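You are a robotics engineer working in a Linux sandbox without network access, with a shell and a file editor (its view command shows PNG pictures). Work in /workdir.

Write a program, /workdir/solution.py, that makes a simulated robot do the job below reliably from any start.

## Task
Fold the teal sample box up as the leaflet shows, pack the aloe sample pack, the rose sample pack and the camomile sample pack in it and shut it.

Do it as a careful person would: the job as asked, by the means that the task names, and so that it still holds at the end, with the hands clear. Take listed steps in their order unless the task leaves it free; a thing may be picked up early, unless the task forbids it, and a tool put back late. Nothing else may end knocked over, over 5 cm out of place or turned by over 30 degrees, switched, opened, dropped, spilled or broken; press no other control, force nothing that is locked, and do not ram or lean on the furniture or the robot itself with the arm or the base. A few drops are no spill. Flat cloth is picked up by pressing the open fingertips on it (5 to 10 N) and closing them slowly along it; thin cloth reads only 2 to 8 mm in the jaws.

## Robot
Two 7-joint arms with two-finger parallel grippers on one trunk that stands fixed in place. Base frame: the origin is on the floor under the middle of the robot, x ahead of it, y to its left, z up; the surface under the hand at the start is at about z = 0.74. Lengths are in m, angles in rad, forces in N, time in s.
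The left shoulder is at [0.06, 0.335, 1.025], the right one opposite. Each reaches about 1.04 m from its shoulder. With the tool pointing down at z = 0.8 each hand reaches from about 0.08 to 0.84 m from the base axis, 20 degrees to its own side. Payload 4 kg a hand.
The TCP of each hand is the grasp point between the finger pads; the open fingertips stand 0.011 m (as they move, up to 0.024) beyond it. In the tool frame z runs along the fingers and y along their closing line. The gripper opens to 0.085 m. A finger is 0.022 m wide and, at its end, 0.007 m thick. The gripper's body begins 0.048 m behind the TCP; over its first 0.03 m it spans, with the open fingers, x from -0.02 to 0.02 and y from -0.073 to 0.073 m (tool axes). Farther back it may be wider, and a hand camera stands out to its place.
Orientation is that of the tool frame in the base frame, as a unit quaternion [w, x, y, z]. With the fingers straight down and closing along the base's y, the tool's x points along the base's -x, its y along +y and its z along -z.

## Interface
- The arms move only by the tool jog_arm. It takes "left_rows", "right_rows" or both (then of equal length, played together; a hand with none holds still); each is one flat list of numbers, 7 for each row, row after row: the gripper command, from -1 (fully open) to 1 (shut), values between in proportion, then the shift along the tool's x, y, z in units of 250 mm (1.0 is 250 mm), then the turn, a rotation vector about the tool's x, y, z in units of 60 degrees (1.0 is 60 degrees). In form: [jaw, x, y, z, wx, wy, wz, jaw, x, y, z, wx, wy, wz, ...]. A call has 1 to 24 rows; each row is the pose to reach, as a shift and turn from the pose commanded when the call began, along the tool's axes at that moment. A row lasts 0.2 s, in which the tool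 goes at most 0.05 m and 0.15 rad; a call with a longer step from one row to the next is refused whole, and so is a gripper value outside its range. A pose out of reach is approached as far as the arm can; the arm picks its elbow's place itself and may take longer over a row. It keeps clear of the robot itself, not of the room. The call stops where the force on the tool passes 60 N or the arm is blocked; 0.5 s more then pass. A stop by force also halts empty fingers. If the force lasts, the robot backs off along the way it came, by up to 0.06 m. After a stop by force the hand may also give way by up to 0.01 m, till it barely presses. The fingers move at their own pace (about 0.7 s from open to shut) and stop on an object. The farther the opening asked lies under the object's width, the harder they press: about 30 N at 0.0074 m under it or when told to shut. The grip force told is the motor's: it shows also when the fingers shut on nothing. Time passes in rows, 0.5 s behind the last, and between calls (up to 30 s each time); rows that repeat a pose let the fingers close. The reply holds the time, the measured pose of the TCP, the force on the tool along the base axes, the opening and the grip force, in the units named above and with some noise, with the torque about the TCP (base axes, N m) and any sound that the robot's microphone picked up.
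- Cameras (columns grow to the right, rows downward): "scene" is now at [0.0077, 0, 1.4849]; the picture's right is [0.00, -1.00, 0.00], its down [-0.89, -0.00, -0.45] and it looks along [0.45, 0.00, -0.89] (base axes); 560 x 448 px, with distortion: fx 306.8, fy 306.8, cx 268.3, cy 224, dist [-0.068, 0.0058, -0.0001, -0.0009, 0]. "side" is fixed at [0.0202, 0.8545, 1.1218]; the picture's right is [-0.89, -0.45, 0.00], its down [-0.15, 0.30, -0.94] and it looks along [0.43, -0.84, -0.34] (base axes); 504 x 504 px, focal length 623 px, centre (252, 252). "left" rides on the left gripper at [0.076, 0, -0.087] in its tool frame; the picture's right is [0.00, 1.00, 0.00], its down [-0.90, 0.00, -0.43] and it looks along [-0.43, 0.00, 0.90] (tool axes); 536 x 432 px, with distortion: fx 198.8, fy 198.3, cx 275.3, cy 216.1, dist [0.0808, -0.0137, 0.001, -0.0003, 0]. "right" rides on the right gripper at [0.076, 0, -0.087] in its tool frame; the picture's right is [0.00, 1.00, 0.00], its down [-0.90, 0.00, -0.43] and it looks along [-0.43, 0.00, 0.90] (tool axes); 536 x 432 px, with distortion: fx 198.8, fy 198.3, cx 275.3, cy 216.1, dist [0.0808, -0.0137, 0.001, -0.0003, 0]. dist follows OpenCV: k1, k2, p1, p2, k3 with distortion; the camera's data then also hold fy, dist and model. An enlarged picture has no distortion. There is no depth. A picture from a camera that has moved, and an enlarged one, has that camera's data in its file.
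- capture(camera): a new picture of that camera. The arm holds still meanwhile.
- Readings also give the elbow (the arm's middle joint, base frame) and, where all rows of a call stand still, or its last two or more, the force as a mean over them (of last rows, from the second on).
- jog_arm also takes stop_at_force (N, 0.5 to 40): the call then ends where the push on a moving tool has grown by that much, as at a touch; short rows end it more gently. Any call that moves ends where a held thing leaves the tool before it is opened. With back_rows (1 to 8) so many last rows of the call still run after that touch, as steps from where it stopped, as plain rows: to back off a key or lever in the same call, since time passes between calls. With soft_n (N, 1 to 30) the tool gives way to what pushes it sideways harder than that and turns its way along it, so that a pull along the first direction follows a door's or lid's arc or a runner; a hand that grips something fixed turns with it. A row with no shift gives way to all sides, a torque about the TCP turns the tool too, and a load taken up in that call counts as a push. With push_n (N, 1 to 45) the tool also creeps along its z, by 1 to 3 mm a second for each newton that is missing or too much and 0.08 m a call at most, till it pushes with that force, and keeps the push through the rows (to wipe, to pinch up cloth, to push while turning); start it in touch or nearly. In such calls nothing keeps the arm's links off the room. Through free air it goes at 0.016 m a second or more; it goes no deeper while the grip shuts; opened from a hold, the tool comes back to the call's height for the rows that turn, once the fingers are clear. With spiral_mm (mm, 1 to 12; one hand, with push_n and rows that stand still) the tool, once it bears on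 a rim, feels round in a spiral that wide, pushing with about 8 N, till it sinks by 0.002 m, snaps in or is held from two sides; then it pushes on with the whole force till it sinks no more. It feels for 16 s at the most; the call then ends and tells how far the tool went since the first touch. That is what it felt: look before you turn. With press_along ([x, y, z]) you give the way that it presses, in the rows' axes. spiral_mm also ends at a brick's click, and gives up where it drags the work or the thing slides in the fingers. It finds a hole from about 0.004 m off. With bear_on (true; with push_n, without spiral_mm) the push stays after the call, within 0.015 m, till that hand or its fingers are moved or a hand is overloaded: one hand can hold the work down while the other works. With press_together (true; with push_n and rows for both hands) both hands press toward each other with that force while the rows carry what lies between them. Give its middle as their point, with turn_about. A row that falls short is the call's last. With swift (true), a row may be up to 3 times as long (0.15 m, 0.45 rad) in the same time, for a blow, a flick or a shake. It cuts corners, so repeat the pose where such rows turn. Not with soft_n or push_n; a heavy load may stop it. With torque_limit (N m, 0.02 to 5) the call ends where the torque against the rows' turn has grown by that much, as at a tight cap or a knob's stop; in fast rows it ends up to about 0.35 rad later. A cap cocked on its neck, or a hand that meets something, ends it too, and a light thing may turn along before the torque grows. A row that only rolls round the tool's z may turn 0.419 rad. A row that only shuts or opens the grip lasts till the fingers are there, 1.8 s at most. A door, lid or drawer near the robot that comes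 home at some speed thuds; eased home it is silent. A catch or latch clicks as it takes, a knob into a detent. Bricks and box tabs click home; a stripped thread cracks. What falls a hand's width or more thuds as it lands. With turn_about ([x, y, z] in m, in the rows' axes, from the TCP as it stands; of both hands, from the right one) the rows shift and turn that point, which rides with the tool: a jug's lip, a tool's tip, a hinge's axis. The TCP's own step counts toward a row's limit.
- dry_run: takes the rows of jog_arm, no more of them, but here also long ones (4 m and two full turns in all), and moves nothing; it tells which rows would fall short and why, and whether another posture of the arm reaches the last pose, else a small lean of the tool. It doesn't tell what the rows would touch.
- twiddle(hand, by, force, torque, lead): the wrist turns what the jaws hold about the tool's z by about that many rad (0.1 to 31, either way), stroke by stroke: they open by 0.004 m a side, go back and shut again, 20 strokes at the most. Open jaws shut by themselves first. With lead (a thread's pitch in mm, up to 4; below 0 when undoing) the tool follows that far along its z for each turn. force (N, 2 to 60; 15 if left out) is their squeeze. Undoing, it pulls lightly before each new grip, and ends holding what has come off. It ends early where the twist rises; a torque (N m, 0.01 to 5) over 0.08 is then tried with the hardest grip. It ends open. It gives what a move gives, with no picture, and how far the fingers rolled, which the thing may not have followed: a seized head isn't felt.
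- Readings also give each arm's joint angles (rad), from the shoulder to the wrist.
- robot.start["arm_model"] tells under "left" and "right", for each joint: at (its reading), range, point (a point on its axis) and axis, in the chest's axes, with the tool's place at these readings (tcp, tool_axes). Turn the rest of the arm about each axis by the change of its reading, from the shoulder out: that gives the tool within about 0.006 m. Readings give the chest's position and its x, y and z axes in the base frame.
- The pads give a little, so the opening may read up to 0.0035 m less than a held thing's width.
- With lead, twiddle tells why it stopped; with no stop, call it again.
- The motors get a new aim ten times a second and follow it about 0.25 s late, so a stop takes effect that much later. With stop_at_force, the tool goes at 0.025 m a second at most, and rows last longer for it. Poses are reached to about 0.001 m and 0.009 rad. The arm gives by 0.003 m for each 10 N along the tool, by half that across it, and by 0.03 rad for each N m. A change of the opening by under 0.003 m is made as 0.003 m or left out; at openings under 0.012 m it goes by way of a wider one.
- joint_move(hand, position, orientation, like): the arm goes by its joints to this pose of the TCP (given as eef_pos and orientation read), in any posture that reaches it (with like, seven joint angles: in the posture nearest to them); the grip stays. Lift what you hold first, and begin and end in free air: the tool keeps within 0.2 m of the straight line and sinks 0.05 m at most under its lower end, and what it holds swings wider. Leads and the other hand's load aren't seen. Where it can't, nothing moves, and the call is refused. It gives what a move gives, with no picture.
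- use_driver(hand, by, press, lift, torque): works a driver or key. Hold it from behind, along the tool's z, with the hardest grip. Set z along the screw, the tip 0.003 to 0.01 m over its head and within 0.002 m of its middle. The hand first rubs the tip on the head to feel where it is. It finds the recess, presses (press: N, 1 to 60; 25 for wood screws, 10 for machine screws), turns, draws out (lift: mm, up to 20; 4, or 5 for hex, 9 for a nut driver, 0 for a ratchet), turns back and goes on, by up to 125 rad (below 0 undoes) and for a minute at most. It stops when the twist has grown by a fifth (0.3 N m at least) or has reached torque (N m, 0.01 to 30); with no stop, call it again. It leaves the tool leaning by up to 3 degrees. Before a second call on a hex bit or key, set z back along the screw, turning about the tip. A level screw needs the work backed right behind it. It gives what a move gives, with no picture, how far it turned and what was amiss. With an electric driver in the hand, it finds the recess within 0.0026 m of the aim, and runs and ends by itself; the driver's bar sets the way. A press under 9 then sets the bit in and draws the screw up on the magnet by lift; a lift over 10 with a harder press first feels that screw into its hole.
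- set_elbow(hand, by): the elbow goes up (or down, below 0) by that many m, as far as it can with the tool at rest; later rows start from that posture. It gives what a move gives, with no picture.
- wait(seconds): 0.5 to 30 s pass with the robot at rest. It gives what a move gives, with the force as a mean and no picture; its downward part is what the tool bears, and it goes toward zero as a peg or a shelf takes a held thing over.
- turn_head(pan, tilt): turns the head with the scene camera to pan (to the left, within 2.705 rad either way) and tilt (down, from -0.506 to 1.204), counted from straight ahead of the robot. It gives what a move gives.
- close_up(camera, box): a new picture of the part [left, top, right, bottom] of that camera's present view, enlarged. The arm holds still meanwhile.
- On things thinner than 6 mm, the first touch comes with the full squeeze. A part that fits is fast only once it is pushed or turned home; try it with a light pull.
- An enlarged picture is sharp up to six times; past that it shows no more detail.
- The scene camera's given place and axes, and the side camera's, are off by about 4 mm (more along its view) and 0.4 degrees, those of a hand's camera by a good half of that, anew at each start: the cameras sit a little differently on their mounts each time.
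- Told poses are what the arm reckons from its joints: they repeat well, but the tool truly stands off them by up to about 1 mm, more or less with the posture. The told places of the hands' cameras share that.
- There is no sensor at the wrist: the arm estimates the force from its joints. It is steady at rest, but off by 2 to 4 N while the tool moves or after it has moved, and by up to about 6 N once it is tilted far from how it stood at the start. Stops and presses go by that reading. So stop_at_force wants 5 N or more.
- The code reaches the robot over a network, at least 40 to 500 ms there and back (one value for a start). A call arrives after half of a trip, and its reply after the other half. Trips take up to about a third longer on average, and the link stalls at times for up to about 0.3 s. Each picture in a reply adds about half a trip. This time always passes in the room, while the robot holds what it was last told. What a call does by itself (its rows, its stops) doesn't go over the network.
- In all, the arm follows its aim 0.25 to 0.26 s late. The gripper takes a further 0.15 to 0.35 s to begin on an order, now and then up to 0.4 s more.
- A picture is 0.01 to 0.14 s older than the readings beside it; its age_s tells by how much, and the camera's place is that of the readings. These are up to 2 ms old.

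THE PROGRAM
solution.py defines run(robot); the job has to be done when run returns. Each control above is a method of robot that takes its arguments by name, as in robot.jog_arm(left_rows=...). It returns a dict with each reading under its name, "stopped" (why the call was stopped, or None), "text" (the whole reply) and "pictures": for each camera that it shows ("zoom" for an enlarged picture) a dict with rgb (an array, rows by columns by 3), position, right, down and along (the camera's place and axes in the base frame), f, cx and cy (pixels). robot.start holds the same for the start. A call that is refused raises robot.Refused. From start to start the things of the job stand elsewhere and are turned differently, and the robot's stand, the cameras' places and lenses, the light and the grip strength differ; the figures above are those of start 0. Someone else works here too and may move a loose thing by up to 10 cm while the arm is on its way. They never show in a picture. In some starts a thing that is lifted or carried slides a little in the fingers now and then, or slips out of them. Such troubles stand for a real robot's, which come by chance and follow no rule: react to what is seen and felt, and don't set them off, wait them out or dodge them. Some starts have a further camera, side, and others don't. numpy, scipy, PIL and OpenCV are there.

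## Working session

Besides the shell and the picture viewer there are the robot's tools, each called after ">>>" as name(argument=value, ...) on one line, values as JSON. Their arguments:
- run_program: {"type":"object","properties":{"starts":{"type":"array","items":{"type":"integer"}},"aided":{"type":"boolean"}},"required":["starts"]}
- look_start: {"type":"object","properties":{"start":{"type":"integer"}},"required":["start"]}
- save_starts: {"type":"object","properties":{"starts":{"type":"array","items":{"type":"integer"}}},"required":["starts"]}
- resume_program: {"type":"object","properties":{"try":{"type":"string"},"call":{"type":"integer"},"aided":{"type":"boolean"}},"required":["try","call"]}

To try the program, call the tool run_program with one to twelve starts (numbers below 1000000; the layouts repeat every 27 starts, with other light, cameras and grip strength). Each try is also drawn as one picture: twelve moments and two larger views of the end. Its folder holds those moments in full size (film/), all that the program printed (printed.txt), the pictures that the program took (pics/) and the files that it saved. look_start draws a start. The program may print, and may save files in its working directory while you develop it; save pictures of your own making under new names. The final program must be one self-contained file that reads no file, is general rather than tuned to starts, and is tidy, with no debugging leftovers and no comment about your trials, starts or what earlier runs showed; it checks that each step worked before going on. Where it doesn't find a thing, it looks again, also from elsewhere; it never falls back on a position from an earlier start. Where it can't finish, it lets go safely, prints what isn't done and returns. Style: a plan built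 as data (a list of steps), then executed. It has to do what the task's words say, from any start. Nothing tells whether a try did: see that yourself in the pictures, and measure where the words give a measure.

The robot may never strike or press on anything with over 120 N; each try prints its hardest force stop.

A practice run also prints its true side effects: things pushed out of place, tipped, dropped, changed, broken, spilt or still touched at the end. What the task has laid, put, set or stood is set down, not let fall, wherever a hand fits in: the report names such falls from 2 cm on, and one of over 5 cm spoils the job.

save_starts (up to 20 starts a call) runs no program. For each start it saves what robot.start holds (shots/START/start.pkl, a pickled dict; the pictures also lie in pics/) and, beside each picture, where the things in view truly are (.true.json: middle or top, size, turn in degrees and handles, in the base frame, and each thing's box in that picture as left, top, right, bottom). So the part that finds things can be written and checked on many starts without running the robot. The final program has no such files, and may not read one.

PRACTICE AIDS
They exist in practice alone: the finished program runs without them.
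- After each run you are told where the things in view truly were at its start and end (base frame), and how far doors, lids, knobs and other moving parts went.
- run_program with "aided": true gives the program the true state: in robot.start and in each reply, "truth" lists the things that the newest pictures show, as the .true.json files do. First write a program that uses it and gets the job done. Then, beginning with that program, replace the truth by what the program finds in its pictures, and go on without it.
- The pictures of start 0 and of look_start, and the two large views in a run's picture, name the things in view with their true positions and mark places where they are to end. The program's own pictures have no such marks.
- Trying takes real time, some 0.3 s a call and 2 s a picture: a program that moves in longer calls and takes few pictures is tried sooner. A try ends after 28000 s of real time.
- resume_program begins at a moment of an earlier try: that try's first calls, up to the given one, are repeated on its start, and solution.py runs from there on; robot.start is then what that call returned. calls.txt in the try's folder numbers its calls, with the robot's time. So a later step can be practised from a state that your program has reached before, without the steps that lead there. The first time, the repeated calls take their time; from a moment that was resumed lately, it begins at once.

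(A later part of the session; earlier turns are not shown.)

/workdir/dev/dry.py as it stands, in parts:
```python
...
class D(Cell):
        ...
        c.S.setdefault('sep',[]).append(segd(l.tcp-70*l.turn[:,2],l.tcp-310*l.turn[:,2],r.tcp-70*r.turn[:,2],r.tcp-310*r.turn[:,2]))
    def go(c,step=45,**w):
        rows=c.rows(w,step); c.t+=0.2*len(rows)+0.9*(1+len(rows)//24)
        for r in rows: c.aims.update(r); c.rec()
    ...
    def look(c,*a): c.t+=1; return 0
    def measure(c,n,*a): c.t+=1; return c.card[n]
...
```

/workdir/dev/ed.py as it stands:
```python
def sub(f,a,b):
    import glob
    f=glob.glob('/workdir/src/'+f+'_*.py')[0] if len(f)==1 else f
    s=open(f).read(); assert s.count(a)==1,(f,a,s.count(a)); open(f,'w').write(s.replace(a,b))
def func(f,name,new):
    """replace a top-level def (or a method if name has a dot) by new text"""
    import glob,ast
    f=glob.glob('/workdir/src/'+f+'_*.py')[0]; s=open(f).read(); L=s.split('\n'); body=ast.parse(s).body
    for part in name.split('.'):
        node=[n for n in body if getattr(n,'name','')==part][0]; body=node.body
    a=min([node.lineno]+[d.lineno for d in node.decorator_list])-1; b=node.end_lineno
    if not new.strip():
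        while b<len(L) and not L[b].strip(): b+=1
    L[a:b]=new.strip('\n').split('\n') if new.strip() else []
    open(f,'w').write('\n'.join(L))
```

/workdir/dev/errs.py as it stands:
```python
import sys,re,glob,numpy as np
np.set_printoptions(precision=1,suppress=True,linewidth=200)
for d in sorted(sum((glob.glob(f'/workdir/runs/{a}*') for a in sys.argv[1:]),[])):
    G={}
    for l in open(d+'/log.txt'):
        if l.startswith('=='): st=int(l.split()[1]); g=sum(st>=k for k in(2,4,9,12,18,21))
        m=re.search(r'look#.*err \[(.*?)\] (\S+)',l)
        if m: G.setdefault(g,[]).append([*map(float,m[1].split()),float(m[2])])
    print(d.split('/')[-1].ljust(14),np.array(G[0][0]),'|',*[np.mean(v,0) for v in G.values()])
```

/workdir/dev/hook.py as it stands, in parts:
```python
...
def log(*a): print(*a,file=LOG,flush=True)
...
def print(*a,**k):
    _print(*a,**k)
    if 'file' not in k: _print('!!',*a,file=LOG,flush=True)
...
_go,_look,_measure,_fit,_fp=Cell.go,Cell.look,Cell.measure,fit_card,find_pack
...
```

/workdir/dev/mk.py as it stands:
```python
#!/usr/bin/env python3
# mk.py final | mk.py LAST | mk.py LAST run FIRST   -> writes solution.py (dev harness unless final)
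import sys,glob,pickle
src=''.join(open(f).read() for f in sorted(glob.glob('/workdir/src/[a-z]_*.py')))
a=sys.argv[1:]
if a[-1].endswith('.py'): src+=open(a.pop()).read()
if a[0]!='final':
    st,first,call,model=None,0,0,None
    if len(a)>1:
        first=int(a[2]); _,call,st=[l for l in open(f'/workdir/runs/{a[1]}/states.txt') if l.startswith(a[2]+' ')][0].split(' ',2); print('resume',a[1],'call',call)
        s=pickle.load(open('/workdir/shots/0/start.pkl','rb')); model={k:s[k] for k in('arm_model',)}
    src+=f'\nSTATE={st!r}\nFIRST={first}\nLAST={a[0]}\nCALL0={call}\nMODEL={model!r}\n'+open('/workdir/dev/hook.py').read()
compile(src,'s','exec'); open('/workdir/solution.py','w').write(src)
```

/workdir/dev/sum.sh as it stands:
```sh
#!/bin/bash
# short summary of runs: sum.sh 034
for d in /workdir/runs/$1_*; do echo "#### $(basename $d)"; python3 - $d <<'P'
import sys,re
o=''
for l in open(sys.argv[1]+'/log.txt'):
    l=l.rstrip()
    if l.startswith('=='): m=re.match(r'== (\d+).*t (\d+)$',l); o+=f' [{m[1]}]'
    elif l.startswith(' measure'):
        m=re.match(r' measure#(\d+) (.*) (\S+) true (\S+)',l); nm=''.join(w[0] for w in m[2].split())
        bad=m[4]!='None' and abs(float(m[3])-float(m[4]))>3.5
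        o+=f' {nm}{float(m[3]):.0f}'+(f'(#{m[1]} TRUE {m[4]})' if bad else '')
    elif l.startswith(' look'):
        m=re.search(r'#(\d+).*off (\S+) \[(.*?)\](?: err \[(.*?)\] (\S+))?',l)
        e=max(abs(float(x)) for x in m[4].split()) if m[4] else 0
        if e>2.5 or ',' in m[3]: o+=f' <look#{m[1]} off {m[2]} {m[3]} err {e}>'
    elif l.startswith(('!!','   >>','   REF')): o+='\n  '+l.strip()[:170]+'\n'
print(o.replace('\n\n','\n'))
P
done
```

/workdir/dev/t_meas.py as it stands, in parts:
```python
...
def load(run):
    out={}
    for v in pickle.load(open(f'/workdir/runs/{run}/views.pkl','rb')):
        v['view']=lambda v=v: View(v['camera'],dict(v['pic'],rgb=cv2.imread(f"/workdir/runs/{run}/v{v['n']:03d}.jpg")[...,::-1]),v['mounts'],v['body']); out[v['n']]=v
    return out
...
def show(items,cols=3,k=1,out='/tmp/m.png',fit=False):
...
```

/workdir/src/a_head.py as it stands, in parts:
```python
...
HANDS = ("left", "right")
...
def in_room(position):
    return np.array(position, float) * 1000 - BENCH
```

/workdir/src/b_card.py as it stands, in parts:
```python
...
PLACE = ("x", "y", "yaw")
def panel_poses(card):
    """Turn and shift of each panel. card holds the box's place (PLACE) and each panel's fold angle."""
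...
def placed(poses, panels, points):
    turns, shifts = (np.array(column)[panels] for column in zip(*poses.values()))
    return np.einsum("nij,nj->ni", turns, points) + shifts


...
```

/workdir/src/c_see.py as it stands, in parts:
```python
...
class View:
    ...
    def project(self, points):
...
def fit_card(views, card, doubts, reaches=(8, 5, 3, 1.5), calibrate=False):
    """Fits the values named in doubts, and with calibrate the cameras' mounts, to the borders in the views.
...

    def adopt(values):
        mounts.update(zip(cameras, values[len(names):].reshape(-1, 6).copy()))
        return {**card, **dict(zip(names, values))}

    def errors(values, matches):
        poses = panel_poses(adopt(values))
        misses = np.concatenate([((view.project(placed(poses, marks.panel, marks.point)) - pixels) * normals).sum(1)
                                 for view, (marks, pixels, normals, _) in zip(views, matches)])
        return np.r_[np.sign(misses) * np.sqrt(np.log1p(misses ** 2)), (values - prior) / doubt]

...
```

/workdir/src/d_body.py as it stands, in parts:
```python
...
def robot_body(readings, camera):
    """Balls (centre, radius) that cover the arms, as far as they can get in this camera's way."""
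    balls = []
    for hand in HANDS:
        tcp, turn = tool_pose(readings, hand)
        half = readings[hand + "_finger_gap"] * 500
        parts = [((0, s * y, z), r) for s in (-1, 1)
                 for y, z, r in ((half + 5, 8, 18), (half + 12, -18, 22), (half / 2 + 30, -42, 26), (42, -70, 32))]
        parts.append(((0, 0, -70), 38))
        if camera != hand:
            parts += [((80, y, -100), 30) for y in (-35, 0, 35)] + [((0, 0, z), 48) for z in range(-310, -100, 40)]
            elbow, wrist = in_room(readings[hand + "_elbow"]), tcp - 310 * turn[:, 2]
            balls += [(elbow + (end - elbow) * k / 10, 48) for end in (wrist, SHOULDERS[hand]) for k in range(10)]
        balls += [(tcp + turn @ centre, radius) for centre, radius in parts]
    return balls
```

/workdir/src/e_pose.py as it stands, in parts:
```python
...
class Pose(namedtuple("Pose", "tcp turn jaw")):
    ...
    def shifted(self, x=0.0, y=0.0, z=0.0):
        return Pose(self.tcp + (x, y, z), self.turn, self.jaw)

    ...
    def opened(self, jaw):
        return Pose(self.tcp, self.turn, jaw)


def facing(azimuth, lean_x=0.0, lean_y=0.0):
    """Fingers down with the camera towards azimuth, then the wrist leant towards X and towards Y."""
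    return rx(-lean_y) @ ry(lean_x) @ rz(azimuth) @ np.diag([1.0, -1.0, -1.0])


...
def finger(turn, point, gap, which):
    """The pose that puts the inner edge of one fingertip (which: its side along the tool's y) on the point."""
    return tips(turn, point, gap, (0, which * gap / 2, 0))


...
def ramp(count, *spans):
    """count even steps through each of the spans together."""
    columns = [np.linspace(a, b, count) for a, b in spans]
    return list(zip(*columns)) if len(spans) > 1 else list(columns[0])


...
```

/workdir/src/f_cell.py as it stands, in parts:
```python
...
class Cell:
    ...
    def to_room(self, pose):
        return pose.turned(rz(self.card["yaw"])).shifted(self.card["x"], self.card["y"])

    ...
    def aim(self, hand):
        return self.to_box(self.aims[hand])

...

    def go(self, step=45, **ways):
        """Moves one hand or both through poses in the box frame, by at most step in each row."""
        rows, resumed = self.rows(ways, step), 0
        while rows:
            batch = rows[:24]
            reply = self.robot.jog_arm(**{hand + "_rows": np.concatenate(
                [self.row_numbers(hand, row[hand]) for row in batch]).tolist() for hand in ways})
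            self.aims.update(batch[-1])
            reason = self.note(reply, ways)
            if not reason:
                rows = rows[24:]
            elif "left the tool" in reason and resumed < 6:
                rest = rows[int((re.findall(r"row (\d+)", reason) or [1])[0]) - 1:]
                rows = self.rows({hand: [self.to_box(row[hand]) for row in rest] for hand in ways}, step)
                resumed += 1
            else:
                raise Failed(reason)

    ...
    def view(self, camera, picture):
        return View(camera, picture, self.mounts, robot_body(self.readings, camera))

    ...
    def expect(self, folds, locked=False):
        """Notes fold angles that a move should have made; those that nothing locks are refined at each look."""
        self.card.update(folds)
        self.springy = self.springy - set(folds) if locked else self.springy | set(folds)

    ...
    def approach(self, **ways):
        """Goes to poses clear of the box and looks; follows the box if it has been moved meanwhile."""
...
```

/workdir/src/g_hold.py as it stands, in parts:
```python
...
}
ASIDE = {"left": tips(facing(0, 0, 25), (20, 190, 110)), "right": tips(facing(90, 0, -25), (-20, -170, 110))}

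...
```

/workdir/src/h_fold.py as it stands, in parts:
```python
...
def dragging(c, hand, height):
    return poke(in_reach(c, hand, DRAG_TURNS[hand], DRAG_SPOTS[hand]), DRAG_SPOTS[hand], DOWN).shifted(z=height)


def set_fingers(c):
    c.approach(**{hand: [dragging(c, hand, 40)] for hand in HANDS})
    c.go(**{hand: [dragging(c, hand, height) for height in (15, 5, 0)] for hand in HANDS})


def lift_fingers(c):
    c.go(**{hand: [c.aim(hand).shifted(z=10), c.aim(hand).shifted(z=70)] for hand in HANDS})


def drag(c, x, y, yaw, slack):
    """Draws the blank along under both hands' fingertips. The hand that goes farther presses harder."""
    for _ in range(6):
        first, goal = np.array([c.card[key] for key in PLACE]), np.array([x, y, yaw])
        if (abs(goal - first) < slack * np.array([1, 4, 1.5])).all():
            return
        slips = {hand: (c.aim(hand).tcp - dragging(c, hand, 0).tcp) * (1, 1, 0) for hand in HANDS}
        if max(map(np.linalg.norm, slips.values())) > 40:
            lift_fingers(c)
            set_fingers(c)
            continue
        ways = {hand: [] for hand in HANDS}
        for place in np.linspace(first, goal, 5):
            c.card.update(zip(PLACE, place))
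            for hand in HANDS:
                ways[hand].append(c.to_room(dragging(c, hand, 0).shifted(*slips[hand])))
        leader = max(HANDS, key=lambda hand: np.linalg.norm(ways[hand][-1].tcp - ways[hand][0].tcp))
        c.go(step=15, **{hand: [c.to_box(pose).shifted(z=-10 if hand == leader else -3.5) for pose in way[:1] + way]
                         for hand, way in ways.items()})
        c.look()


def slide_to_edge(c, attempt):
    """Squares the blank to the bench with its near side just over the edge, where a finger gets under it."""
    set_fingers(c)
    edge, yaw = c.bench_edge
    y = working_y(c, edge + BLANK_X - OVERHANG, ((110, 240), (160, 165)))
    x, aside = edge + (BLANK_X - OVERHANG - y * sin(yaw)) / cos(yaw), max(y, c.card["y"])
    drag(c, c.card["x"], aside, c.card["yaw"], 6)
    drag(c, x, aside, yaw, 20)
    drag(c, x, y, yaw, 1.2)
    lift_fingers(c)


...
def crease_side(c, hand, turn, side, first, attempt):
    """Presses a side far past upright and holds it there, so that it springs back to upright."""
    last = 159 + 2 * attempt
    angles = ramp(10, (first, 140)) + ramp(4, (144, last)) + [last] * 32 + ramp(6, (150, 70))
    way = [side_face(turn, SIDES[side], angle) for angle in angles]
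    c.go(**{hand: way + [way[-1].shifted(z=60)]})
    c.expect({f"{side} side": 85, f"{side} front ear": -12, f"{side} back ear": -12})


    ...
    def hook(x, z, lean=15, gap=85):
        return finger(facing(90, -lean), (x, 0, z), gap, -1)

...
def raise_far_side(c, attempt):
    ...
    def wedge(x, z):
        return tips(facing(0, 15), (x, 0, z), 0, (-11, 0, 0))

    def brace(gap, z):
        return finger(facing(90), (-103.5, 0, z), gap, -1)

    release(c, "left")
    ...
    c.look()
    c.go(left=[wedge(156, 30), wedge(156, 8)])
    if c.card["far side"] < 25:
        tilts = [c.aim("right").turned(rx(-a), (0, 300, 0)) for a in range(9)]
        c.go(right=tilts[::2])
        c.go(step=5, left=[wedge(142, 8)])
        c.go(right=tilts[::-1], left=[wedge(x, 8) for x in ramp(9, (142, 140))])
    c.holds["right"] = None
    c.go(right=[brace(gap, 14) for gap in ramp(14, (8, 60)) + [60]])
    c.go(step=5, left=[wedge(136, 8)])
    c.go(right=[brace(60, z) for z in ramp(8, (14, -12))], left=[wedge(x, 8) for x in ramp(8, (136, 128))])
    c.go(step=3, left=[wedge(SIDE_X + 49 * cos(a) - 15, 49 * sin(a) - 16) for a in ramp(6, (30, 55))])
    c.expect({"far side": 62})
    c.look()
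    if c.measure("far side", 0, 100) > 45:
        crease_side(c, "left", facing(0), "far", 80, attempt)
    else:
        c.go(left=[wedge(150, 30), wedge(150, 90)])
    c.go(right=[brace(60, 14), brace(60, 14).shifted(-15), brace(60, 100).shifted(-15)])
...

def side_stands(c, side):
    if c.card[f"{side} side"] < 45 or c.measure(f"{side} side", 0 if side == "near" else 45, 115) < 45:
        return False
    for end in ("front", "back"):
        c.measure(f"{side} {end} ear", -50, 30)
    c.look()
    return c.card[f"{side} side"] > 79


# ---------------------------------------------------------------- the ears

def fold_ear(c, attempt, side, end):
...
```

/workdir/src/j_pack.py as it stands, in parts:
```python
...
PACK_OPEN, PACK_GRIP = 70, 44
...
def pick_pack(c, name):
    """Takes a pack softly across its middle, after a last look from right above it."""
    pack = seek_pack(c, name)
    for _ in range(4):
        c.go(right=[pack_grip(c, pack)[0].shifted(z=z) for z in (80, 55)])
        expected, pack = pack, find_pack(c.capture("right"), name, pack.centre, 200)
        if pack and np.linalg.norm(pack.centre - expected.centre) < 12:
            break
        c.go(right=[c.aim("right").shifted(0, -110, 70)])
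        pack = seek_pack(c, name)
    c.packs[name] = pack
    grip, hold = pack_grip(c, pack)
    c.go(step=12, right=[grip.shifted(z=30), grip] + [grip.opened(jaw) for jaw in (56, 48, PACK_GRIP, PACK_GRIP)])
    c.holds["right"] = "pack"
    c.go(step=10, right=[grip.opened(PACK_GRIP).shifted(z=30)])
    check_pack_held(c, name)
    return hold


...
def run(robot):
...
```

```bash
cd /workdir/dev && cat > t_look.py <<'E'
from t_meas import *
from multiprocessing import Pool
def one(run):
    G={}; import re
    ns=[int(m) for m in re.findall(r'look#(\d+)',open(f'/workdir/runs/{run}/log.txt').read())]; L=load(run)
    for n in ns:
        v=L[n]; c=v['card']
        if 'box' not in v['truth']: continue
        card,sh=fit_card([v['view']()],c,{**dict.fromkeys(PLACE,30),**dict.fromkeys(sorted(v['springy']),5)})
        g=(c['near side']>30)+0+(c['far side']>70)+(c['front wall']>80)+(c['far wing']>30)+(c['flap']>30)+(c['lid']>30)
        if sh>.4: G.setdefault(int(g),[]).append([*(np.array([card['x'],card['y']])-in_room(v['truth']['box']['centre'])[:2]),sh*10])
    return run.ljust(12)+' '.join(str(np.mean(v,0)) for v in G.values())
with Pool(6) as p: print('\n'.join(p.map(one,sys.argv[1:])))
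E
nproc; R="036_start14 036_start24 036_start6 036_start3 036_start8"; time python3 t_look.py $R; python3 - <<'E'
from ed import *
sub('c','''        misses = np.concatenate([((view.project(placed(poses, marks.panel, marks.point)) - pixels) * normals).sum(1)
                                 for view''','''        misses = np.concatenate([((view.project(placed(poses, marks.panel, marks.point)) - pixels) * normals).sum(1)
                                 * trust[marks.panel] for view''')
sub('c','''
    def adopt(values):''','''    trust = np.array([1.0 if turn[2, 2] > 0.7 else 0.3 for turn, _ in panel_poses(card).values()])

    def adopt(values):''')
E
python3 t_look.py $R
```

```text
2
036_start14 [ 0.74 -1.25  9.25] [ 1.54 -1.4   8.55] [ 2.61 -1.47  9.6 ] [ 1.22 -1.08  9.8 ] [ 1.37 -1.13  9.76] [ 1.5  -0.88  9.75] [ 0.85 -3.37  8.21]
036_start24 [-1.17 -0.57  9.39] [-0.17 -0.76  9.32] [ 0.82 -0.29  9.43] [-0.95 -0.03  8.32] [-0.72 -0.7   8.02] [0.38 0.48 8.56] [ 1.92 -0.17  7.33]
036_start6  [ 0.31 -1.11  9.31] [ 1.35 -0.93  9.18] [ 1.45 -1.3   9.67] [ 0.79 -0.71  9.81] [ 0.61 -1.07  9.64] [ 1.25 -1.15  9.71] [ 0.52 -2.31  8.73]
036_start3  [-0.42 -0.6   9.35] [ 0.59 -0.57  8.77] [ 0.77 -0.48  8.61] [-1.44 -0.08  8.04] [-1.09  0.28  7.83] [1.66 0.61 7.66] [-1.08  0.36  8.17]
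036_start8  [-0.9   0.09  9.29] [-0.22  0.03  9.17] [0.92 0.2  9.47] [-0.47  0.77  8.35] [-0.68 -0.98  8.28] [ 0.07 -0.27  9.16] [-0.99 -2.04  9.93]
036_start14 [ 0.74 -1.25  9.25] [ 1.12 -1.43  8.43] [ 1.28 -1.55  9.24] [ 1.19 -1.1   9.75] [ 1.56 -0.88  9.78] [ 1.76 -0.23  9.82] [ 1.41 -2.41  9.86]
036_start24 [-1.17 -0.57  9.39] [-0.66 -0.76  9.08] [-0.08 -0.35  9.  ] [-0.45  0.02  8.29] [0.03 0.14 8.14] [0.68 0.73 8.84] [ 0.83 -0.87  9.04]
036_start6  [ 0.31 -1.11  9.31] [ 0.89 -0.95  9.17] [ 0.5  -1.34  9.39] [ 0.89 -0.64  9.83] [ 0.86 -0.78  9.71] [ 1.48 -0.62  9.85] [ 0.73 -1.9   9.59]
036_start3  [-0.42 -0.6   9.35] [-0.09 -0.6   8.41] [ 0.17 -0.51  8.49] [ 0.05 -0.12  8.28] [-0.09  0.22  8.11] [0.88 0.22 8.37] [-0.51  0.16  7.66]
036_start8  [-0.9   0.09  9.29] [-0.54  0.02  9.1 ] [-0.09  0.16  9.6 ] [0.22 0.81 9.57] [ 0.1  -0.35  9.68] [0.57 0.22 9.74] [-0.6  -1.6   9.93]
real	0m17.113s
user	0m31.606s
sys	0m1.304s
```

```bash
cd /workdir && python3 - <<'E'
import sys; sys.path.insert(0,'/workdir/dev')
from ed import *
func('h','set_fingers','')
func('h','lift_fingers','')
func('h','drag','''
def drag(c, x, y, yaw, slack):
    """Strokes the blank along under both hands' fingertips. The hand that goes farther presses harder."""
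    for _ in range(6):
        first, goal = np.array([c.card[key] for key in PLACE]), np.array([x, y, yaw])
        if (abs(goal - first) < slack * np.array([1, 4, 1.5])).all():
            return
        ways = {hand: [] for hand in HANDS}
        for place in np.linspace(first, goal + np.clip((goal - first) / 3, -2, 2), 5):
            c.card.update(zip(PLACE, place))
            for hand in HANDS:
                ways[hand].append(c.to_room(dragging(c, hand, 0)))
        leader = max(HANDS, key=lambda hand: np.linalg.norm(ways[hand][-1].tcp - ways[hand][0].tcp))
        c.card.update(zip(PLACE, first + 0.75 * (goal - first)))
        c.go(step=15, **{hand: stroke(list(map(c.to_box, ways[hand])), 9 if hand == leader else 3.5) for hand in HANDS})
        c.look()
''')
sub('h','''def drag(''','''def stroke(way, depth):
    """Comes down on the first pose, follows the way pressing by that depth, and lifts off at its end."""
    return ([way[0].shifted(z=z) for z in (12, 4, 0, -depth)] + [pose.shifted(z=-depth) for pose in way]
            + [way[-1].shifted(z=z) for z in (-depth, -depth / 2, 0, 12)])


def drag(''')
sub('h','''    set_fingers(c)
''','''    c.approach(**{hand: [dragging(c, hand, 70), dragging(c, hand, 30)] for hand in HANDS})
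''')
sub('h','''    drag(c, x, y, yaw, 1.2)
    lift_fingers(c)
''','''    drag(c, x, y, yaw, 1.6)
    c.go(**{hand: [c.aim(hand).shifted(z=70)] for hand in HANDS})
''')
sub('g','(-20, -170, 110)','(-20, -215, 110)')
func('h','side_stands','''
def side_stands(c, side):
    name = f"{side} side"
    c.look()
    if c.card[name] < 45 or c.measure(name, 0 if side == "near" else 45, 115) < 45:
        return False
    flare = c.measure(f"{side} {'front' if side == 'near' else 'back'} ear", -45, 0)
    c.expect({f"{side} front ear": flare, f"{side} back ear": flare})
    c.look()
    return c.measure(name, 45, 115) > 77
''')
sub('h','''{f"{side} side": 85, f"{side} front ear": -12, f"{side} back ear": -12}''','''{f"{side} side": 86, f"{side} front ear": -20, f"{side} back ear": -20}''')
sub('h','''    def brace(gap, z):
        return finger(facing(90), (-103.5, 0, z), gap, -1)
''','''    def brace(gap, z, lean=0):
        return finger(facing(90, -lean), (-103.5, 0, z), gap, -1)
''')
sub('h','''c.go(right=[brace(gap, 14) for gap in ramp(14, (8, 60)) + [60]])''','''c.go(right=[brace(*values) for values in ramp(14, (8, 60), (13, 6), (0, 8)) + [(60, 6, 8)]])''')
sub('h','''    c.go(right=[brace(60, z) for z in ramp(8, (14, -12))], left=[wedge(x, 8) for x in ramp(8, (136, 128))])''','''    c.go(right=[brace(60, *values) for values in ramp(4, (6, 3), (8, 0)) + ramp(4, (-1, -12), (0, 0))],
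         left=[wedge(x, 8) for x in ramp(8, (136, 128))])''')
sub('d','''parts += [((80, y, -100), 30) for y in (-35, 0, 35)] + [((0, 0, z), 48) for z in range(-310, -100, 40)]
''','''parts += [((80, y, -100), 30) for y in (-35, 0, 35)] + [((0, 0, z), 48) for z in range(-270, -100, 40)]
            parts += [((-50, 0, -110), 30), ((0, 0, -310), 68)]
''')
sub('f','''    def go(self, step=45, **ways):
        """Moves one hand or both through poses in the box frame, by at most step in each row."""
        rows, resumed = self.rows(ways, step), 0
        while rows:
            batch = rows[:24]
            reply = self.robot.jog_arm(**{hand''','''    def go(self, step=45, wary=False, **ways):
        """Moves one hand or both through poses in the box frame, by at most step a row; if wary, a touch ends it."""
        rows, resumed, guard = self.rows(ways, step), 0, {"stop_at_force": 10} if wary else {}
        while rows:
            batch = rows[:24]
            reply = self.robot.jog_arm(**guard, **{hand''')
sub('j','''    c.go(step=12, right=[grip.shifted(z=30), grip] + [grip.opened(jaw) for jaw in (56, 48, PACK_GRIP, PACK_GRIP)])
''','''    c.go(step=12, wary=True, right=[grip.shifted(z=30), grip])
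    c.go(right=[grip.opened(jaw) for jaw in (56, 48, PACK_GRIP, PACK_GRIP)])
''')
sub('/workdir/dev/hook.py',"def go(c,step=45,**w):\n    try: _go(c,step,**w)","def go(c,step=45,wary=False,**w):\n    try: _go(c,step,wary,**w)")
sub('/workdir/dev/dry.py',"def go(c,step=45,**w)","def go(c,step=45,wary=False,**w)")
sub('/workdir/dev/sum.sh',"    elif l.startswith(('!!','   >>','   REF')): o+=","""    elif 'left the tool' in l and l.startswith('   >>') and 'heard' not in l: o+=' ~'
    elif l=="   >> ['heard: click, click']": o+=' cc'
    elif l.startswith(('!!','   >>','   REF')): o+=""")
E
python3 dev/dry.py | cut -c1-100 | sed -n '1,4p'; python3 dev/mk.py None
```

```text
 1 slide the blank to the ben L 342@9  660@20 R 330@24 664@3  Rwx 307@24 Lwx 347@5  sep 300@25 Lwy 6
 2 fold the near side up      L 360@8  576@20 R 293@24 628@14 Rwx 100@24 Lwx 355@5  sep 164@7  Lwy 5
 3 fold the far side up       L 343@25 717@20 R 293@24 655@14 Rwx 215@24 Lwx 354@5  sep 140@10 Lwy 5
 4 fold the near front ear in L 314@0  475@7  R 291@24 546@14 Rwx 185@24 Lwx 361@5  sep 195@0  Lwy 5
```

>>> run_program(starts=[108,112,133,1009,2047,30011], aided=true)

```text
start 108: the program ran to its end; ended at 637 s after 262 calls; force stops 0; side effects: none; picture: runs/037_start108/film.png
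truly, at the start (base frame, m): teal sample box middle [0.426, 0.095, 0.741], turned 8.0 degrees; aloe sample pack middle [0.295, -0.163, 0.752], turned -79.0 degrees; teal sample box inside top [0.425, 0.097, 0.743], turned 8.0 degrees; rose sample pack middle [0.403, -0.243, 0.752], turned -70.0 degrees; camomile sample pack middle [0.51, -0.224, 0.752], turned -65.0 degrees; sample box leaflet middle [0.71, 0.014, 0.873], turned -99.0 degrees; teal sample box right side middle [0.551, 0.112, 0.741], turned to 0.0 degrees (shut 90.0, open 0.0); teal sample box right front ear middle [0.566, 0.001, 0.741], turned to -0.0 degrees (shut 90.0, open 0.0); teal sample box right back ear middle [0.536, 0.222, 0.741], turned to 0.0 degrees (shut 90.0, open 0.0); teal sample box front wall middle [0.441, -0.015, 0.741], turned to -0.0 degrees (shut 90.0, open 0.0); teal sample box back wall middle [0.411, 0.206, 0.741], turned to -0.0 degrees (shut 90.0, open 0.0); teal sample box wall top middle [0.444, -0.043, 0.741], turned to -0.0 degrees (shut 90.0, open 0.0); teal sample box inner wall middle [0.448, -0.07, 0.741], turned to -0.0 degrees (shut 90.0, open 0.0); teal sample box right lid wing middle [0.511, 0.329, 0.741], turned to 0.0 degrees (shut 90.0, open 0.0); teal sample box left side middle [0.301, 0.078, 0.741], turned to 0.0 degrees (shut 90.0, open 0.0); teal sample box lid middle [0.396, 0.311, 0.741], turned to 0.0 degrees (shut 90.0, open 0.0)
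truly, at the end (base frame, m): teal sample box middle [0.431, 0.12, 0.741], turned 1.0 degrees; aloe sample pack middle [0.402, 0.077, 0.754]; teal sample box inside top [0.431, 0.122, 0.743], turned 1.0 degrees; rose sample pack middle [0.401, 0.155, 0.754]; camomile sample pack middle [0.489, 0.116, 0.754]; teal sample box wall top middle [0.432, 0.036, 0.791], turned to 88.5 degrees (shut 90.0, open 0.0); teal sample box front wall middle [0.432, 0.033, 0.766], turned to 89.4 degrees (shut 90.0, open 0.0); teal sample box inner wall middle [0.432, 0.04, 0.767], turned to 90.6 degrees (shut 90.0, open 0.0); teal sample box lid flap middle [0.432, 0.045, 0.765], turned to 85.4 degrees (shut 90.0, open 0.0); teal sample box back wall middle [0.43, 0.208, 0.766], turned to 87.5 degrees (shut 90.0, open 0.0); teal sample box right front ear middle [0.505, 0.037, 0.766], turned to 89.6 degrees (shut 90.0, open 0.0); teal sample box left front ear middle [0.36, 0.036, 0.766], turned to 89.6 degrees (shut 90.0, open 0.0); teal sample box left back ear middle [0.356, 0.202, 0.766], turned to 89.4 degrees (shut 90.0, open 0.0); teal sample box right back ear middle [0.505, 0.204, 0.766], turned to 89.4 degrees (shut 90.0, open 0.0); teal sample box lid middle [0.431, 0.127, 0.788], turned to 94.3 degrees (shut 90.0, open 0.0); teal sample box right side middle [0.533, 0.121, 0.766], turned to 89.7 degrees (shut 90.0, open 0.0)
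truly, parts that move: teal sample box right side turns from 90 (shut) to 0 (open) degrees: 0 at the start, 0 to 151.6 on the way, 89.7 at the end; teal sample box right front ear turns from 90 (shut) to 0 (open) degrees: -0 at the start, -46.6 to 125.7 on the way, 89.6 at the end; teal sample box right back ear turns from 90 (shut) to 0 (open) degrees: 0 at the start, -46.6 to 151.3 on the way, 89.4 at the end; teal sample box front wall turns from 90 (shut) to 0 (open) degrees: -0 at the start, -0 to 90.5 on the way, 89.4 at the end; teal sample box back wall turns from 90 (shut) to 0 (open) degrees: -0 at the start, -0 to 90.6 on the way, 87.5 at the end; teal sample box wall top turns from 90 (shut) to 0 (open) degrees: -0 at the start, -0 to 98.6 on the way, 88.5 at the end; teal sample box inner wall turns from 90 (shut) to 0 (open) degrees: -0 at the start, -0 to 104.6 on the way, 90.6 at the end; teal sample box right lid wing turns from 90 (shut) to 0 (open) degrees: 0 at the start, -0.5 to 155.6 on the way, 87.9 at the end
Not right yet: fold the near side up
done to 21

start 112: the program ran to its end; ended at 534 s after 235 calls; force stops 0; side effects: none; picture: runs/037_start112/film.png
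truly, at the start (base frame, m): teal sample box middle [0.404, 0.235, 0.741], turned -26.0 degrees; aloe sample pack middle [0.342, -0.119, 0.752], turned -98.0 degrees; teal sample box inside top [0.404, 0.236, 0.743], turned -26.0 degrees; rose sample pack middle [0.46, -0.118, 0.752], turned -102.0 degrees; camomile sample pack middle [0.587, -0.096, 0.752], turned -119.0 degrees; teal sample box back wall middle [0.453, 0.335, 0.741], turned to -0.0 degrees (shut 90.0, open 0.0); teal sample box right side middle [0.517, 0.179, 0.741], turned to 0.0 degrees (shut 90.0, open 0.0); teal sample box right back ear middle [0.565, 0.278, 0.741], turned to 0.0 degrees (shut 90.0, open 0.0); teal sample box front wall middle [0.354, 0.135, 0.741], turned to -0.0 degrees (shut 90.0, open 0.0); teal sample box lid middle [0.5, 0.43, 0.741], turned to 0.0 degrees (shut 90.0, open 0.0); teal sample box right front ear middle [0.467, 0.078, 0.741], turned to -0.0 degrees (shut 90.0, open 0.0); teal sample box right lid wing middle [0.605, 0.381, 0.741], turned to 0.0 degrees (shut 90.0, open 0.0); teal sample box left side middle [0.29, 0.291, 0.741], turned to 0.0 degrees (shut 90.0, open 0.0); teal sample box left back ear middle [0.34, 0.39, 0.741], turned to 0.0 degrees (shut 90.0, open 0.0); teal sample box wall top middle [0.342, 0.11, 0.741], turned to -0.0 degrees (shut 90.0, open 0.0); teal sample box inner wall middle [0.33, 0.086, 0.741], turned to -0.0 degrees (shut 90.0, open 0.0)
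truly, at the end (base frame, m): teal sample box middle [0.436, 0.12, 0.741], turned -3.0 degrees; aloe sample pack middle [0.406, 0.086, 0.754]; teal sample box inside top [0.436, 0.122, 0.743], turned -3.0 degrees; rose sample pack middle [0.412, 0.163, 0.754]; camomile sample pack middle [0.496, 0.121, 0.754]; teal sample box wall top middle [0.432, 0.037, 0.791], turned to 85.8 degrees (shut 90.0, open 0.0); teal sample box front wall middle [0.432, 0.033, 0.766], turned to 89.4 degrees (shut 90.0, open 0.0); teal sample box inner wall middle [0.432, 0.041, 0.767], turned to 93.3 degrees (shut 90.0, open 0.0); teal sample box lid flap middle [0.432, 0.045, 0.766], turned to 85.8 degrees (shut 90.0, open 0.0); teal sample box back wall middle [0.441, 0.208, 0.766], turned to 87.5 degrees (shut 90.0, open 0.0); teal sample box left front ear middle [0.359, 0.041, 0.766], turned to 89.6 degrees (shut 90.0, open 0.0); teal sample box right front ear middle [0.504, 0.033, 0.766], turned to 89.6 degrees (shut 90.0, open 0.0); teal sample box left back ear middle [0.367, 0.208, 0.766], turned to 89.4 degrees (shut 90.0, open 0.0); teal sample box right back ear middle [0.515, 0.199, 0.766], turned to 89.4 degrees (shut 90.0, open 0.0); teal sample box lid middle [0.437, 0.127, 0.788], turned to 93.9 degrees (shut 90.0, open 0.0); teal sample box left lid wing middle [0.34, 0.13, 0.769], turned to 92.3 degrees (shut 90.0, open 0.0)
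truly, parts that move: teal sample box back wall turns from 90 (shut) to 0 (open) degrees: -0 at the start, -0.1 to 90.7 on the way, 87.5 at the end; teal sample box right side turns from 90 (shut) to 0 (open) degrees: 0 at the start, 0 to 150.6 on the way, 89.7 at the end; teal sample box right back ear turns from 90 (shut) to 0 (open) degrees: 0 at the start, -42.6 to 154.3 on the way, 89.4 at the end; teal sample box front wall turns from 90 (shut) to 0 (open) degrees: -0 at the start, -0 to 90.5 on the way, 89.4 at the end; teal sample box lid turns from 90 (shut) to 0 (open) degrees: 0 at the start, -2.9 to 93.9 on the way, 93.9 at the end; teal sample box right front ear turns from 90 (shut) to 0 (open) degrees: -0 at the start, -42.6 to 127.4 on the way, 89.6 at the end; teal sample box right lid wing turns from 90 (shut) to 0 (open) degrees: 0 at the start, -0.1 to 164.2 on the way, 93.1 at the end; teal sample box left side turns from 90 (shut) to 0 (open) degrees: 0 at the start, 0 to 149.5 on the way, 89.7 at the end
done to 21

start 133: the program ran to its end; ended at 557 s after 252 calls; force stops 1, the hardest at 67 N; side effects: none; picture: runs/037_start133/film.png
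truly, at the start (base frame, m): teal sample box middle [0.425, 0.104, 0.741], turned 27.0 degrees; aloe sample pack middle [0.274, -0.19, 0.752], turned -69.0 degrees; teal sample box inside top [0.424, 0.106, 0.743], turned 27.0 degrees; rose sample pack middle [0.404, -0.18, 0.752], turned -105.0 degrees; camomile sample pack middle [0.5, -0.196, 0.752], turned -95.0 degrees; teal sample box right back ear middle [0.487, 0.26, 0.741], turned to 0.0 degrees (shut 90.0, open 0.0); teal sample box right side middle [0.537, 0.162, 0.741], turned to 0.0 degrees (shut 90.0, open 0.0); sample box leaflet middle [0.734, 0.118, 0.873], turned -93.0 degrees; teal sample box back wall middle [0.374, 0.204, 0.741], turned to -0.0 degrees (shut 90.0, open 0.0); teal sample box right lid wing middle [0.428, 0.354, 0.741], turned to 0.0 degrees (shut 90.0, open 0.0); teal sample box right front ear middle [0.588, 0.061, 0.741], turned to -0.0 degrees (shut 90.0, open 0.0); teal sample box lid middle [0.326, 0.298, 0.741], turned to 0.0 degrees (shut 90.0, open 0.0); teal sample box front wall middle [0.475, 0.005, 0.741], turned to -0.0 degrees (shut 90.0, open 0.0); teal sample box wall top middle [0.488, -0.02, 0.741], turned to -0.0 degrees (shut 90.0, open 0.0); teal sample box inner wall middle [0.5, -0.044, 0.741], turned to -0.0 degrees (shut 90.0, open 0.0); teal sample box left front ear middle [0.363, -0.053, 0.741], turned to -0.0 degrees (shut 90.0, open 0.0)
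truly, at the end (base frame, m): teal sample box middle [0.429, 0.109, 0.741], turned 0.0 degrees; aloe sample pack middle [0.398, 0.073, 0.754]; teal sample box inside top [0.429, 0.111, 0.743], turned 0.0 degrees; rose sample pack middle [0.399, 0.15, 0.754]; camomile sample pack middle [0.486, 0.111, 0.754]; teal sample box wall top middle [0.43, 0.026, 0.791], turned to 89.1 degrees (shut 90.0, open 0.0); teal sample box front wall middle [0.43, 0.022, 0.766], turned to 89.4 degrees (shut 90.0, open 0.0); teal sample box inner wall middle [0.43, 0.03, 0.767], turned to 90.1 degrees (shut 90.0, open 0.0); teal sample box lid flap middle [0.43, 0.034, 0.766], turned to 85.6 degrees (shut 90.0, open 0.0); teal sample box back wall middle [0.428, 0.197, 0.766], turned to 87.5 degrees (shut 90.0, open 0.0); teal sample box left front ear middle [0.357, 0.025, 0.766], turned to 89.6 degrees (shut 90.0, open 0.0); teal sample box right front ear middle [0.502, 0.026, 0.766], turned to 89.6 degrees (shut 90.0, open 0.0); teal sample box left back ear middle [0.354, 0.192, 0.766], turned to 89.4 degrees (shut 90.0, open 0.0); teal sample box right back ear middle [0.502, 0.193, 0.766], turned to 89.4 degrees (shut 90.0, open 0.0); teal sample box lid middle [0.429, 0.116, 0.788], turned to 94.1 degrees (shut 90.0, open 0.0); teal sample box left side middle [0.327, 0.109, 0.766], turned to 89.8 degrees (shut 90.0, open 0.0)
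truly, parts that move: teal sample box right back ear turns from 90 (shut) to 0 (open) degrees: 0 at the start, -49.6 to 152.2 on the way, 89.4 at the end; teal sample box right side turns from 90 (shut) to 0 (open) degrees: 0 at the start, 0 to 152.5 on the way, 89.8 at the end; teal sample box back wall turns from 90 (shut) to 0 (open) degrees: -0 at the start, -0.1 to 90.6 on the way, 87.5 at the end; teal sample box right lid wing turns from 90 (shut) to 0 (open) degrees: 0 at the start, 0 to 159.2 on the way, 90.1 at the end; teal sample box right front ear turns from 90 (shut) to 0 (open) degrees: -0 at the start, -49.7 to 127.2 on the way, 89.6 at the end; teal sample box lid turns from 90 (shut) to 0 (open) degrees: 0 at the start, -2.2 to 94.1 on the way, 94.1 at the end; teal sample box front wall turns from 90 (shut) to 0 (open) degrees: -0 at the start, -0 to 90.6 on the way, 89.4 at the end; teal sample box wall top turns from 90 (shut) to 0 (open) degrees: -0 at the start, -0 to 98.6 on the way, 89.1 at the end
Could not shut the lid: stopped in row 12 (left hand): the force on the tool passed its limit at 67 N (the readings are from after the stop); the commanded pose is now the measured one
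done to 21

start 1009: the program ran to its end; ended at 522 s after 272 calls; force stops 1, the hardest at 66 N; side effects: none; picture: runs/037_start1009/film.png
truly, at the start (base frame, m): teal sample box middle [0.459, 0.157, 0.741], turned 8.0 degrees; aloe sample pack middle [0.339, -0.076, 0.752], turned -74.0 degrees; teal sample box inside top [0.459, 0.159, 0.743], turned 8.0 degrees; rose sample pack middle [0.46, -0.123, 0.752], turned -87.0 degrees; camomile sample pack middle [0.55, -0.11, 0.752], turned -88.0 degrees; teal sample box right side middle [0.584, 0.174, 0.741], turned to 0.0 degrees (shut 90.0, open 0.0); teal sample box back wall middle [0.444, 0.268, 0.741], turned to -0.0 degrees (shut 90.0, open 0.0); teal sample box right back ear middle [0.569, 0.284, 0.741], turned to 0.0 degrees (shut 90.0, open 0.0); sample box leaflet middle [0.748, 0.133, 0.873], turned -104.0 degrees; teal sample box front wall middle [0.474, 0.047, 0.741], turned to -0.0 degrees (shut 90.0, open 0.0); teal sample box right front ear middle [0.599, 0.062, 0.741], turned to -0.0 degrees (shut 90.0, open 0.0); teal sample box wall top middle [0.477, 0.019, 0.741], turned to -0.0 degrees (shut 90.0, open 0.0); teal sample box left side middle [0.334, 0.141, 0.741], turned to 0.0 degrees (shut 90.0, open 0.0); teal sample box lid middle [0.43, 0.373, 0.741], turned to 0.0 degrees (shut 90.0, open 0.0); teal sample box left back ear middle [0.319, 0.25, 0.741], turned to 0.0 degrees (shut 90.0, open 0.0); teal sample box right lid wing middle [0.545, 0.391, 0.741], turned to 0.0 degrees (shut 90.0, open 0.0)
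truly, at the end (base frame, m): teal sample box middle [0.427, 0.106, 0.741], turned 0.0 degrees; aloe sample pack middle [0.396, 0.063, 0.754]; teal sample box inside top [0.427, 0.107, 0.743], turned 0.0 degrees; rose sample pack middle [0.398, 0.142, 0.754]; camomile sample pack middle [0.484, 0.098, 0.754]; teal sample box wall top middle [0.427, 0.022, 0.791], turned to 88.1 degrees (shut 90.0, open 0.0); teal sample box front wall middle [0.427, 0.019, 0.766], turned to 89.4 degrees (shut 90.0, open 0.0); teal sample box inner wall middle [0.427, 0.026, 0.767], turned to 91.1 degrees (shut 90.0, open 0.0); teal sample box lid flap middle [0.427, 0.03, 0.765], turned to 85.4 degrees (shut 90.0, open 0.0); teal sample box back wall middle [0.427, 0.193, 0.766], turned to 87.5 degrees (shut 90.0, open 0.0); teal sample box right front ear middle [0.499, 0.022, 0.766], turned to 89.6 degrees (shut 90.0, open 0.0); teal sample box left front ear middle [0.355, 0.022, 0.766], turned to 89.6 degrees (shut 90.0, open 0.0); teal sample box right back ear middle [0.501, 0.189, 0.766], turned to 89.4 degrees (shut 90.0, open 0.0); teal sample box left back ear middle [0.353, 0.189, 0.766], turned to 89.4 degrees (shut 90.0, open 0.0); teal sample box lid middle [0.427, 0.113, 0.788], turned to 94.3 degrees (shut 90.0, open 0.0); teal sample box right side middle [0.529, 0.105, 0.766], turned to 89.8 degrees (shut 90.0, open 0.0)
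truly, parts that move: teal sample box right side turns from 90 (shut) to 0 (open) degrees: 0 at the start, 0 to 151.1 on the way, 89.8 at the end; teal sample box back wall turns from 90 (shut) to 0 (open) degrees: -0 at the start, -0 to 90.6 on the way, 87.5 at the end; teal sample box right back ear turns from 90 (shut) to 0 (open) degrees: 0 at the start, -44.4 to 153.6 on the way, 89.4 at the end; teal sample box front wall turns from 90 (shut) to 0 (open) degrees: -0 at the start, -0 to 90.6 on the way, 89.4 at the end; teal sample box right front ear turns from 90 (shut) to 0 (open) degrees: -0 at the start, -44.5 to 126.4 on the way, 89.6 at the end; teal sample box wall top turns from 90 (shut) to 0 (open) degrees: -0 at the start, -0 to 98.6 on the way, 88.1 at the end; teal sample box left side turns from 90 (shut) to 0 (open) degrees: 0 at the start, 0 to 153.9 on the way, 89.7 at the end; teal sample box lid turns from 90 (shut) to 0 (open) degrees: 0 at the start, -2.3 to 94.3 on the way, 94.3 at the end
Not right yet: fold the near side up
Could not shut the lid: stopped in row 12 (left hand): the force on the tool passed its limit at 66 N (the readings are from after the stop); the commanded pose is now the measured one
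done to 21

start 2047: the program ran to its end; ended at 544 s after 249 calls; force stops 1, the hardest at 66 N; side effects: none; picture: runs/037_start2047/film.png
truly, at the start (base frame, m): teal sample box middle [0.45, 0.157, 0.741], turned -21.0 degrees; aloe sample pack middle [0.315, -0.078, 0.752], turned -101.0 degrees; teal sample box inside top [0.451, 0.158, 0.743], turned -21.0 degrees; rose sample pack middle [0.437, -0.164, 0.752], turned -119.0 degrees; camomile sample pack middle [0.626, -0.06, 0.752], turned -82.0 degrees; teal sample box back wall middle [0.49, 0.261, 0.741], turned to -0.0 degrees (shut 90.0, open 0.0); teal sample box inner wall middle [0.391, 0.001, 0.741], turned to -0.0 degrees (shut 90.0, open 0.0); teal sample box right back ear middle [0.607, 0.215, 0.741], turned to 0.0 degrees (shut 90.0, open 0.0); teal sample box lid middle [0.527, 0.36, 0.741], turned to 0.0 degrees (shut 90.0, open 0.0); teal sample box left back ear middle [0.372, 0.305, 0.741], turned to 0.0 degrees (shut 90.0, open 0.0); teal sample box wall top middle [0.401, 0.026, 0.741], turned to -0.0 degrees (shut 90.0, open 0.0); teal sample box right front ear middle [0.528, 0.007, 0.741], turned to -0.0 degrees (shut 90.0, open 0.0); teal sample box right side middle [0.568, 0.112, 0.741], turned to 0.0 degrees (shut 90.0, open 0.0); teal sample box left side middle [0.332, 0.201, 0.741], turned to 0.0 degrees (shut 90.0, open 0.0); teal sample box front wall middle [0.411, 0.052, 0.741], turned to -0.0 degrees (shut 90.0, open 0.0); teal sample box right lid wing middle [0.637, 0.322, 0.741], turned to 0.0 degrees (shut 90.0, open 0.0)
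truly, at the end (base frame, m): teal sample box middle [0.428, 0.106, 0.741], turned -2.0 degrees; aloe sample pack middle [0.397, 0.075, 0.754]; teal sample box inside top [0.428, 0.108, 0.743], turned -2.0 degrees; rose sample pack middle [0.397, 0.15, 0.754]; camomile sample pack middle [0.485, 0.107, 0.754]; teal sample box wall top middle [0.425, 0.023, 0.791], turned to 87.4 degrees (shut 90.0, open 0.0); teal sample box front wall middle [0.425, 0.02, 0.766], turned to 89.4 degrees (shut 90.0, open 0.0); teal sample box inner wall middle [0.425, 0.027, 0.767], turned to 91.8 degrees (shut 90.0, open 0.0); teal sample box lid flap middle [0.425, 0.031, 0.766], turned to 85.7 degrees (shut 90.0, open 0.0); teal sample box back wall middle [0.431, 0.194, 0.766], turned to 87.5 degrees (shut 90.0, open 0.0); teal sample box left front ear middle [0.353, 0.026, 0.766], turned to 89.6 degrees (shut 90.0, open 0.0); teal sample box right front ear middle [0.497, 0.021, 0.766], turned to 89.6 degrees (shut 90.0, open 0.0); teal sample box left back ear middle [0.357, 0.192, 0.766], turned to 89.4 degrees (shut 90.0, open 0.0); teal sample box right back ear middle [0.505, 0.187, 0.766], turned to 89.4 degrees (shut 90.0, open 0.0); teal sample box lid middle [0.428, 0.114, 0.788], turned to 94.0 degrees (shut 90.0, open 0.0); teal sample box left side middle [0.326, 0.11, 0.766], turned to 89.8 degrees (shut 90.0, open 0.0)
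truly, parts that move: teal sample box back wall turns from 90 (shut) to 0 (open) degrees: -0 at the start, -0 to 90.6 on the way, 87.5 at the end; teal sample box inner wall turns from 90 (shut) to 0 (open) degrees: -0 at the start, -0 to 109.2 on the way, 91.8 at the end; teal sample box right back ear turns from 90 (shut) to 0 (open) degrees: 0 at the start, -46.4 to 151 on the way, 89.4 at the end; teal sample box lid turns from 90 (shut) to 0 (open) degrees: 0 at the start, -2.4 to 94 on the way, 94 at the end; teal sample box left back ear turns from 90 (shut) to 0 (open) degrees: 0 at the start, -29.8 to 136.9 on the way, 89.4 at the end; teal sample box wall top turns from 90 (shut) to 0 (open) degrees: -0 at the start, -0 to 98.4 on the way, 87.4 at the end; teal sample box right front ear turns from 90 (shut) to 0 (open) degrees: -0 at the start, -46.4 to 127.7 on the way, 89.6 at the end; teal sample box right side turns from 90 (shut) to 0 (open) degrees: 0 at the start, 0 to 151.5 on the way, 89.9 at the end
Could not shut the lid: stopped in row 12 (left hand): the force on the tool passed its limit at 66 N (the readings are from after the stop); the commanded pose is now the measured one
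done to 21

start 30011: the program ran to its end; ended at 595 s after 282 calls; force stops 1, the hardest at 69 N; side effects: none; picture: runs/037_start30011/film.png
truly, at the start (base frame, m): teal sample box middle [0.54, 0.194, 0.741], turned -27.0 degrees; aloe sample pack middle [0.368, -0.053, 0.752], turned -93.0 degrees; teal sample box inside top [0.541, 0.196, 0.743], turned -27.0 degrees; rose sample pack middle [0.476, -0.107, 0.752], turned -107.0 degrees; camomile sample pack middle [0.593, -0.13, 0.752], turned -102.0 degrees; teal sample box left side middle [0.428, 0.252, 0.741], turned to 0.0 degrees (shut 90.0, open 0.0); teal sample box left back ear middle [0.479, 0.35, 0.741], turned to 0.0 degrees (shut 90.0, open 0.0); teal sample box back wall middle [0.591, 0.293, 0.741], turned to -0.0 degrees (shut 90.0, open 0.0); teal sample box left front ear middle [0.377, 0.152, 0.741], turned to -0.0 degrees (shut 90.0, open 0.0); teal sample box front wall middle [0.49, 0.095, 0.741], turned to -0.0 degrees (shut 90.0, open 0.0); teal sample box inner wall middle [0.465, 0.046, 0.741], turned to -0.0 degrees (shut 90.0, open 0.0); teal sample box wall top middle [0.477, 0.07, 0.741], turned to -0.0 degrees (shut 90.0, open 0.0); teal sample box left lid wing middle [0.537, 0.443, 0.741], turned to 0.0 degrees (shut 90.0, open 0.0); teal sample box right side middle [0.653, 0.137, 0.741], turned to 0.0 degrees (shut 90.0, open 0.0); teal sample box lid middle [0.639, 0.388, 0.741], turned to 0.0 degrees (shut 90.0, open 0.0); teal sample box right back ear middle [0.703, 0.236, 0.741], turned to 0.0 degrees (shut 90.0, open 0.0)
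truly, at the end (base frame, m): teal sample box middle [0.433, 0.119, 0.741], turned -2.0 degrees; aloe sample pack middle [0.4, 0.086, 0.754]; teal sample box inside top [0.433, 0.12, 0.743], turned -2.0 degrees; rose sample pack middle [0.403, 0.162, 0.754]; camomile sample pack middle [0.489, 0.116, 0.754]; teal sample box wall top middle [0.43, 0.035, 0.791], turned to 87.3 degrees (shut 90.0, open 0.0); teal sample box front wall middle [0.43, 0.032, 0.766], turned to 89.4 degrees (shut 90.0, open 0.0); teal sample box inner wall middle [0.43, 0.039, 0.767], turned to 91.8 degrees (shut 90.0, open 0.0); teal sample box lid flap middle [0.43, 0.043, 0.766], turned to 85.8 degrees (shut 90.0, open 0.0); teal sample box back wall middle [0.437, 0.206, 0.766], turned to 87.5 degrees (shut 90.0, open 0.0); teal sample box right front ear middle [0.502, 0.032, 0.766], turned to 89.6 degrees (shut 90.0, open 0.0); teal sample box left front ear middle [0.357, 0.038, 0.766], turned to 89.6 degrees (shut 90.0, open 0.0); teal sample box left back ear middle [0.363, 0.205, 0.766], turned to 89.4 degrees (shut 90.0, open 0.0); teal sample box right back ear middle [0.511, 0.199, 0.766], turned to 89.4 degrees (shut 90.0, open 0.0); teal sample box lid middle [0.434, 0.126, 0.788], turned to 93.9 degrees (shut 90.0, open 0.0); teal sample box right side middle [0.535, 0.114, 0.766], turned to 89.7 degrees (shut 90.0, open 0.0)
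truly, parts that move: teal sample box left side turns from 90 (shut) to 0 (open) degrees: 0 at the start, 0 to 151.3 on the way, 89.9 at the end; teal sample box left back ear turns from 90 (shut) to 0 (open) degrees: 0 at the start, -46.1 to 136.3 on the way, 89.4 at the end; teal sample box back wall turns from 90 (shut) to 0 (open) degrees: -0 at the start, -0 to 90.6 on the way, 87.5 at the end; teal sample box left front ear turns from 90 (shut) to 0 (open) degrees: -0 at the start, -46.1 to 139.3 on the way, 89.6 at the end; teal sample box front wall turns from 90 (shut) to 0 (open) degrees: -0 at the start, -0 to 90.5 on the way, 89.4 at the end; teal sample box inner wall turns from 90 (shut) to 0 (open) degrees: -0 at the start, -0 to 109.1 on the way, 91.8 at the end; teal sample box wall top turns from 90 (shut) to 0 (open) degrees: -0 at the start, -0 to 98.4 on the way, 87.3 at the end; teal sample box left lid wing turns from 90 (shut) to 0 (open) degrees: 0 at the start, 0 to 161.8 on the way, 91.7 at the end
Not right yet: fold the near side up
Could not shut the lid: stopped in row 12 (left hand): the force on the tool passed its limit at 69 N (the readings are from after the stop); the commanded pose is now the measured one
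done to 21
```

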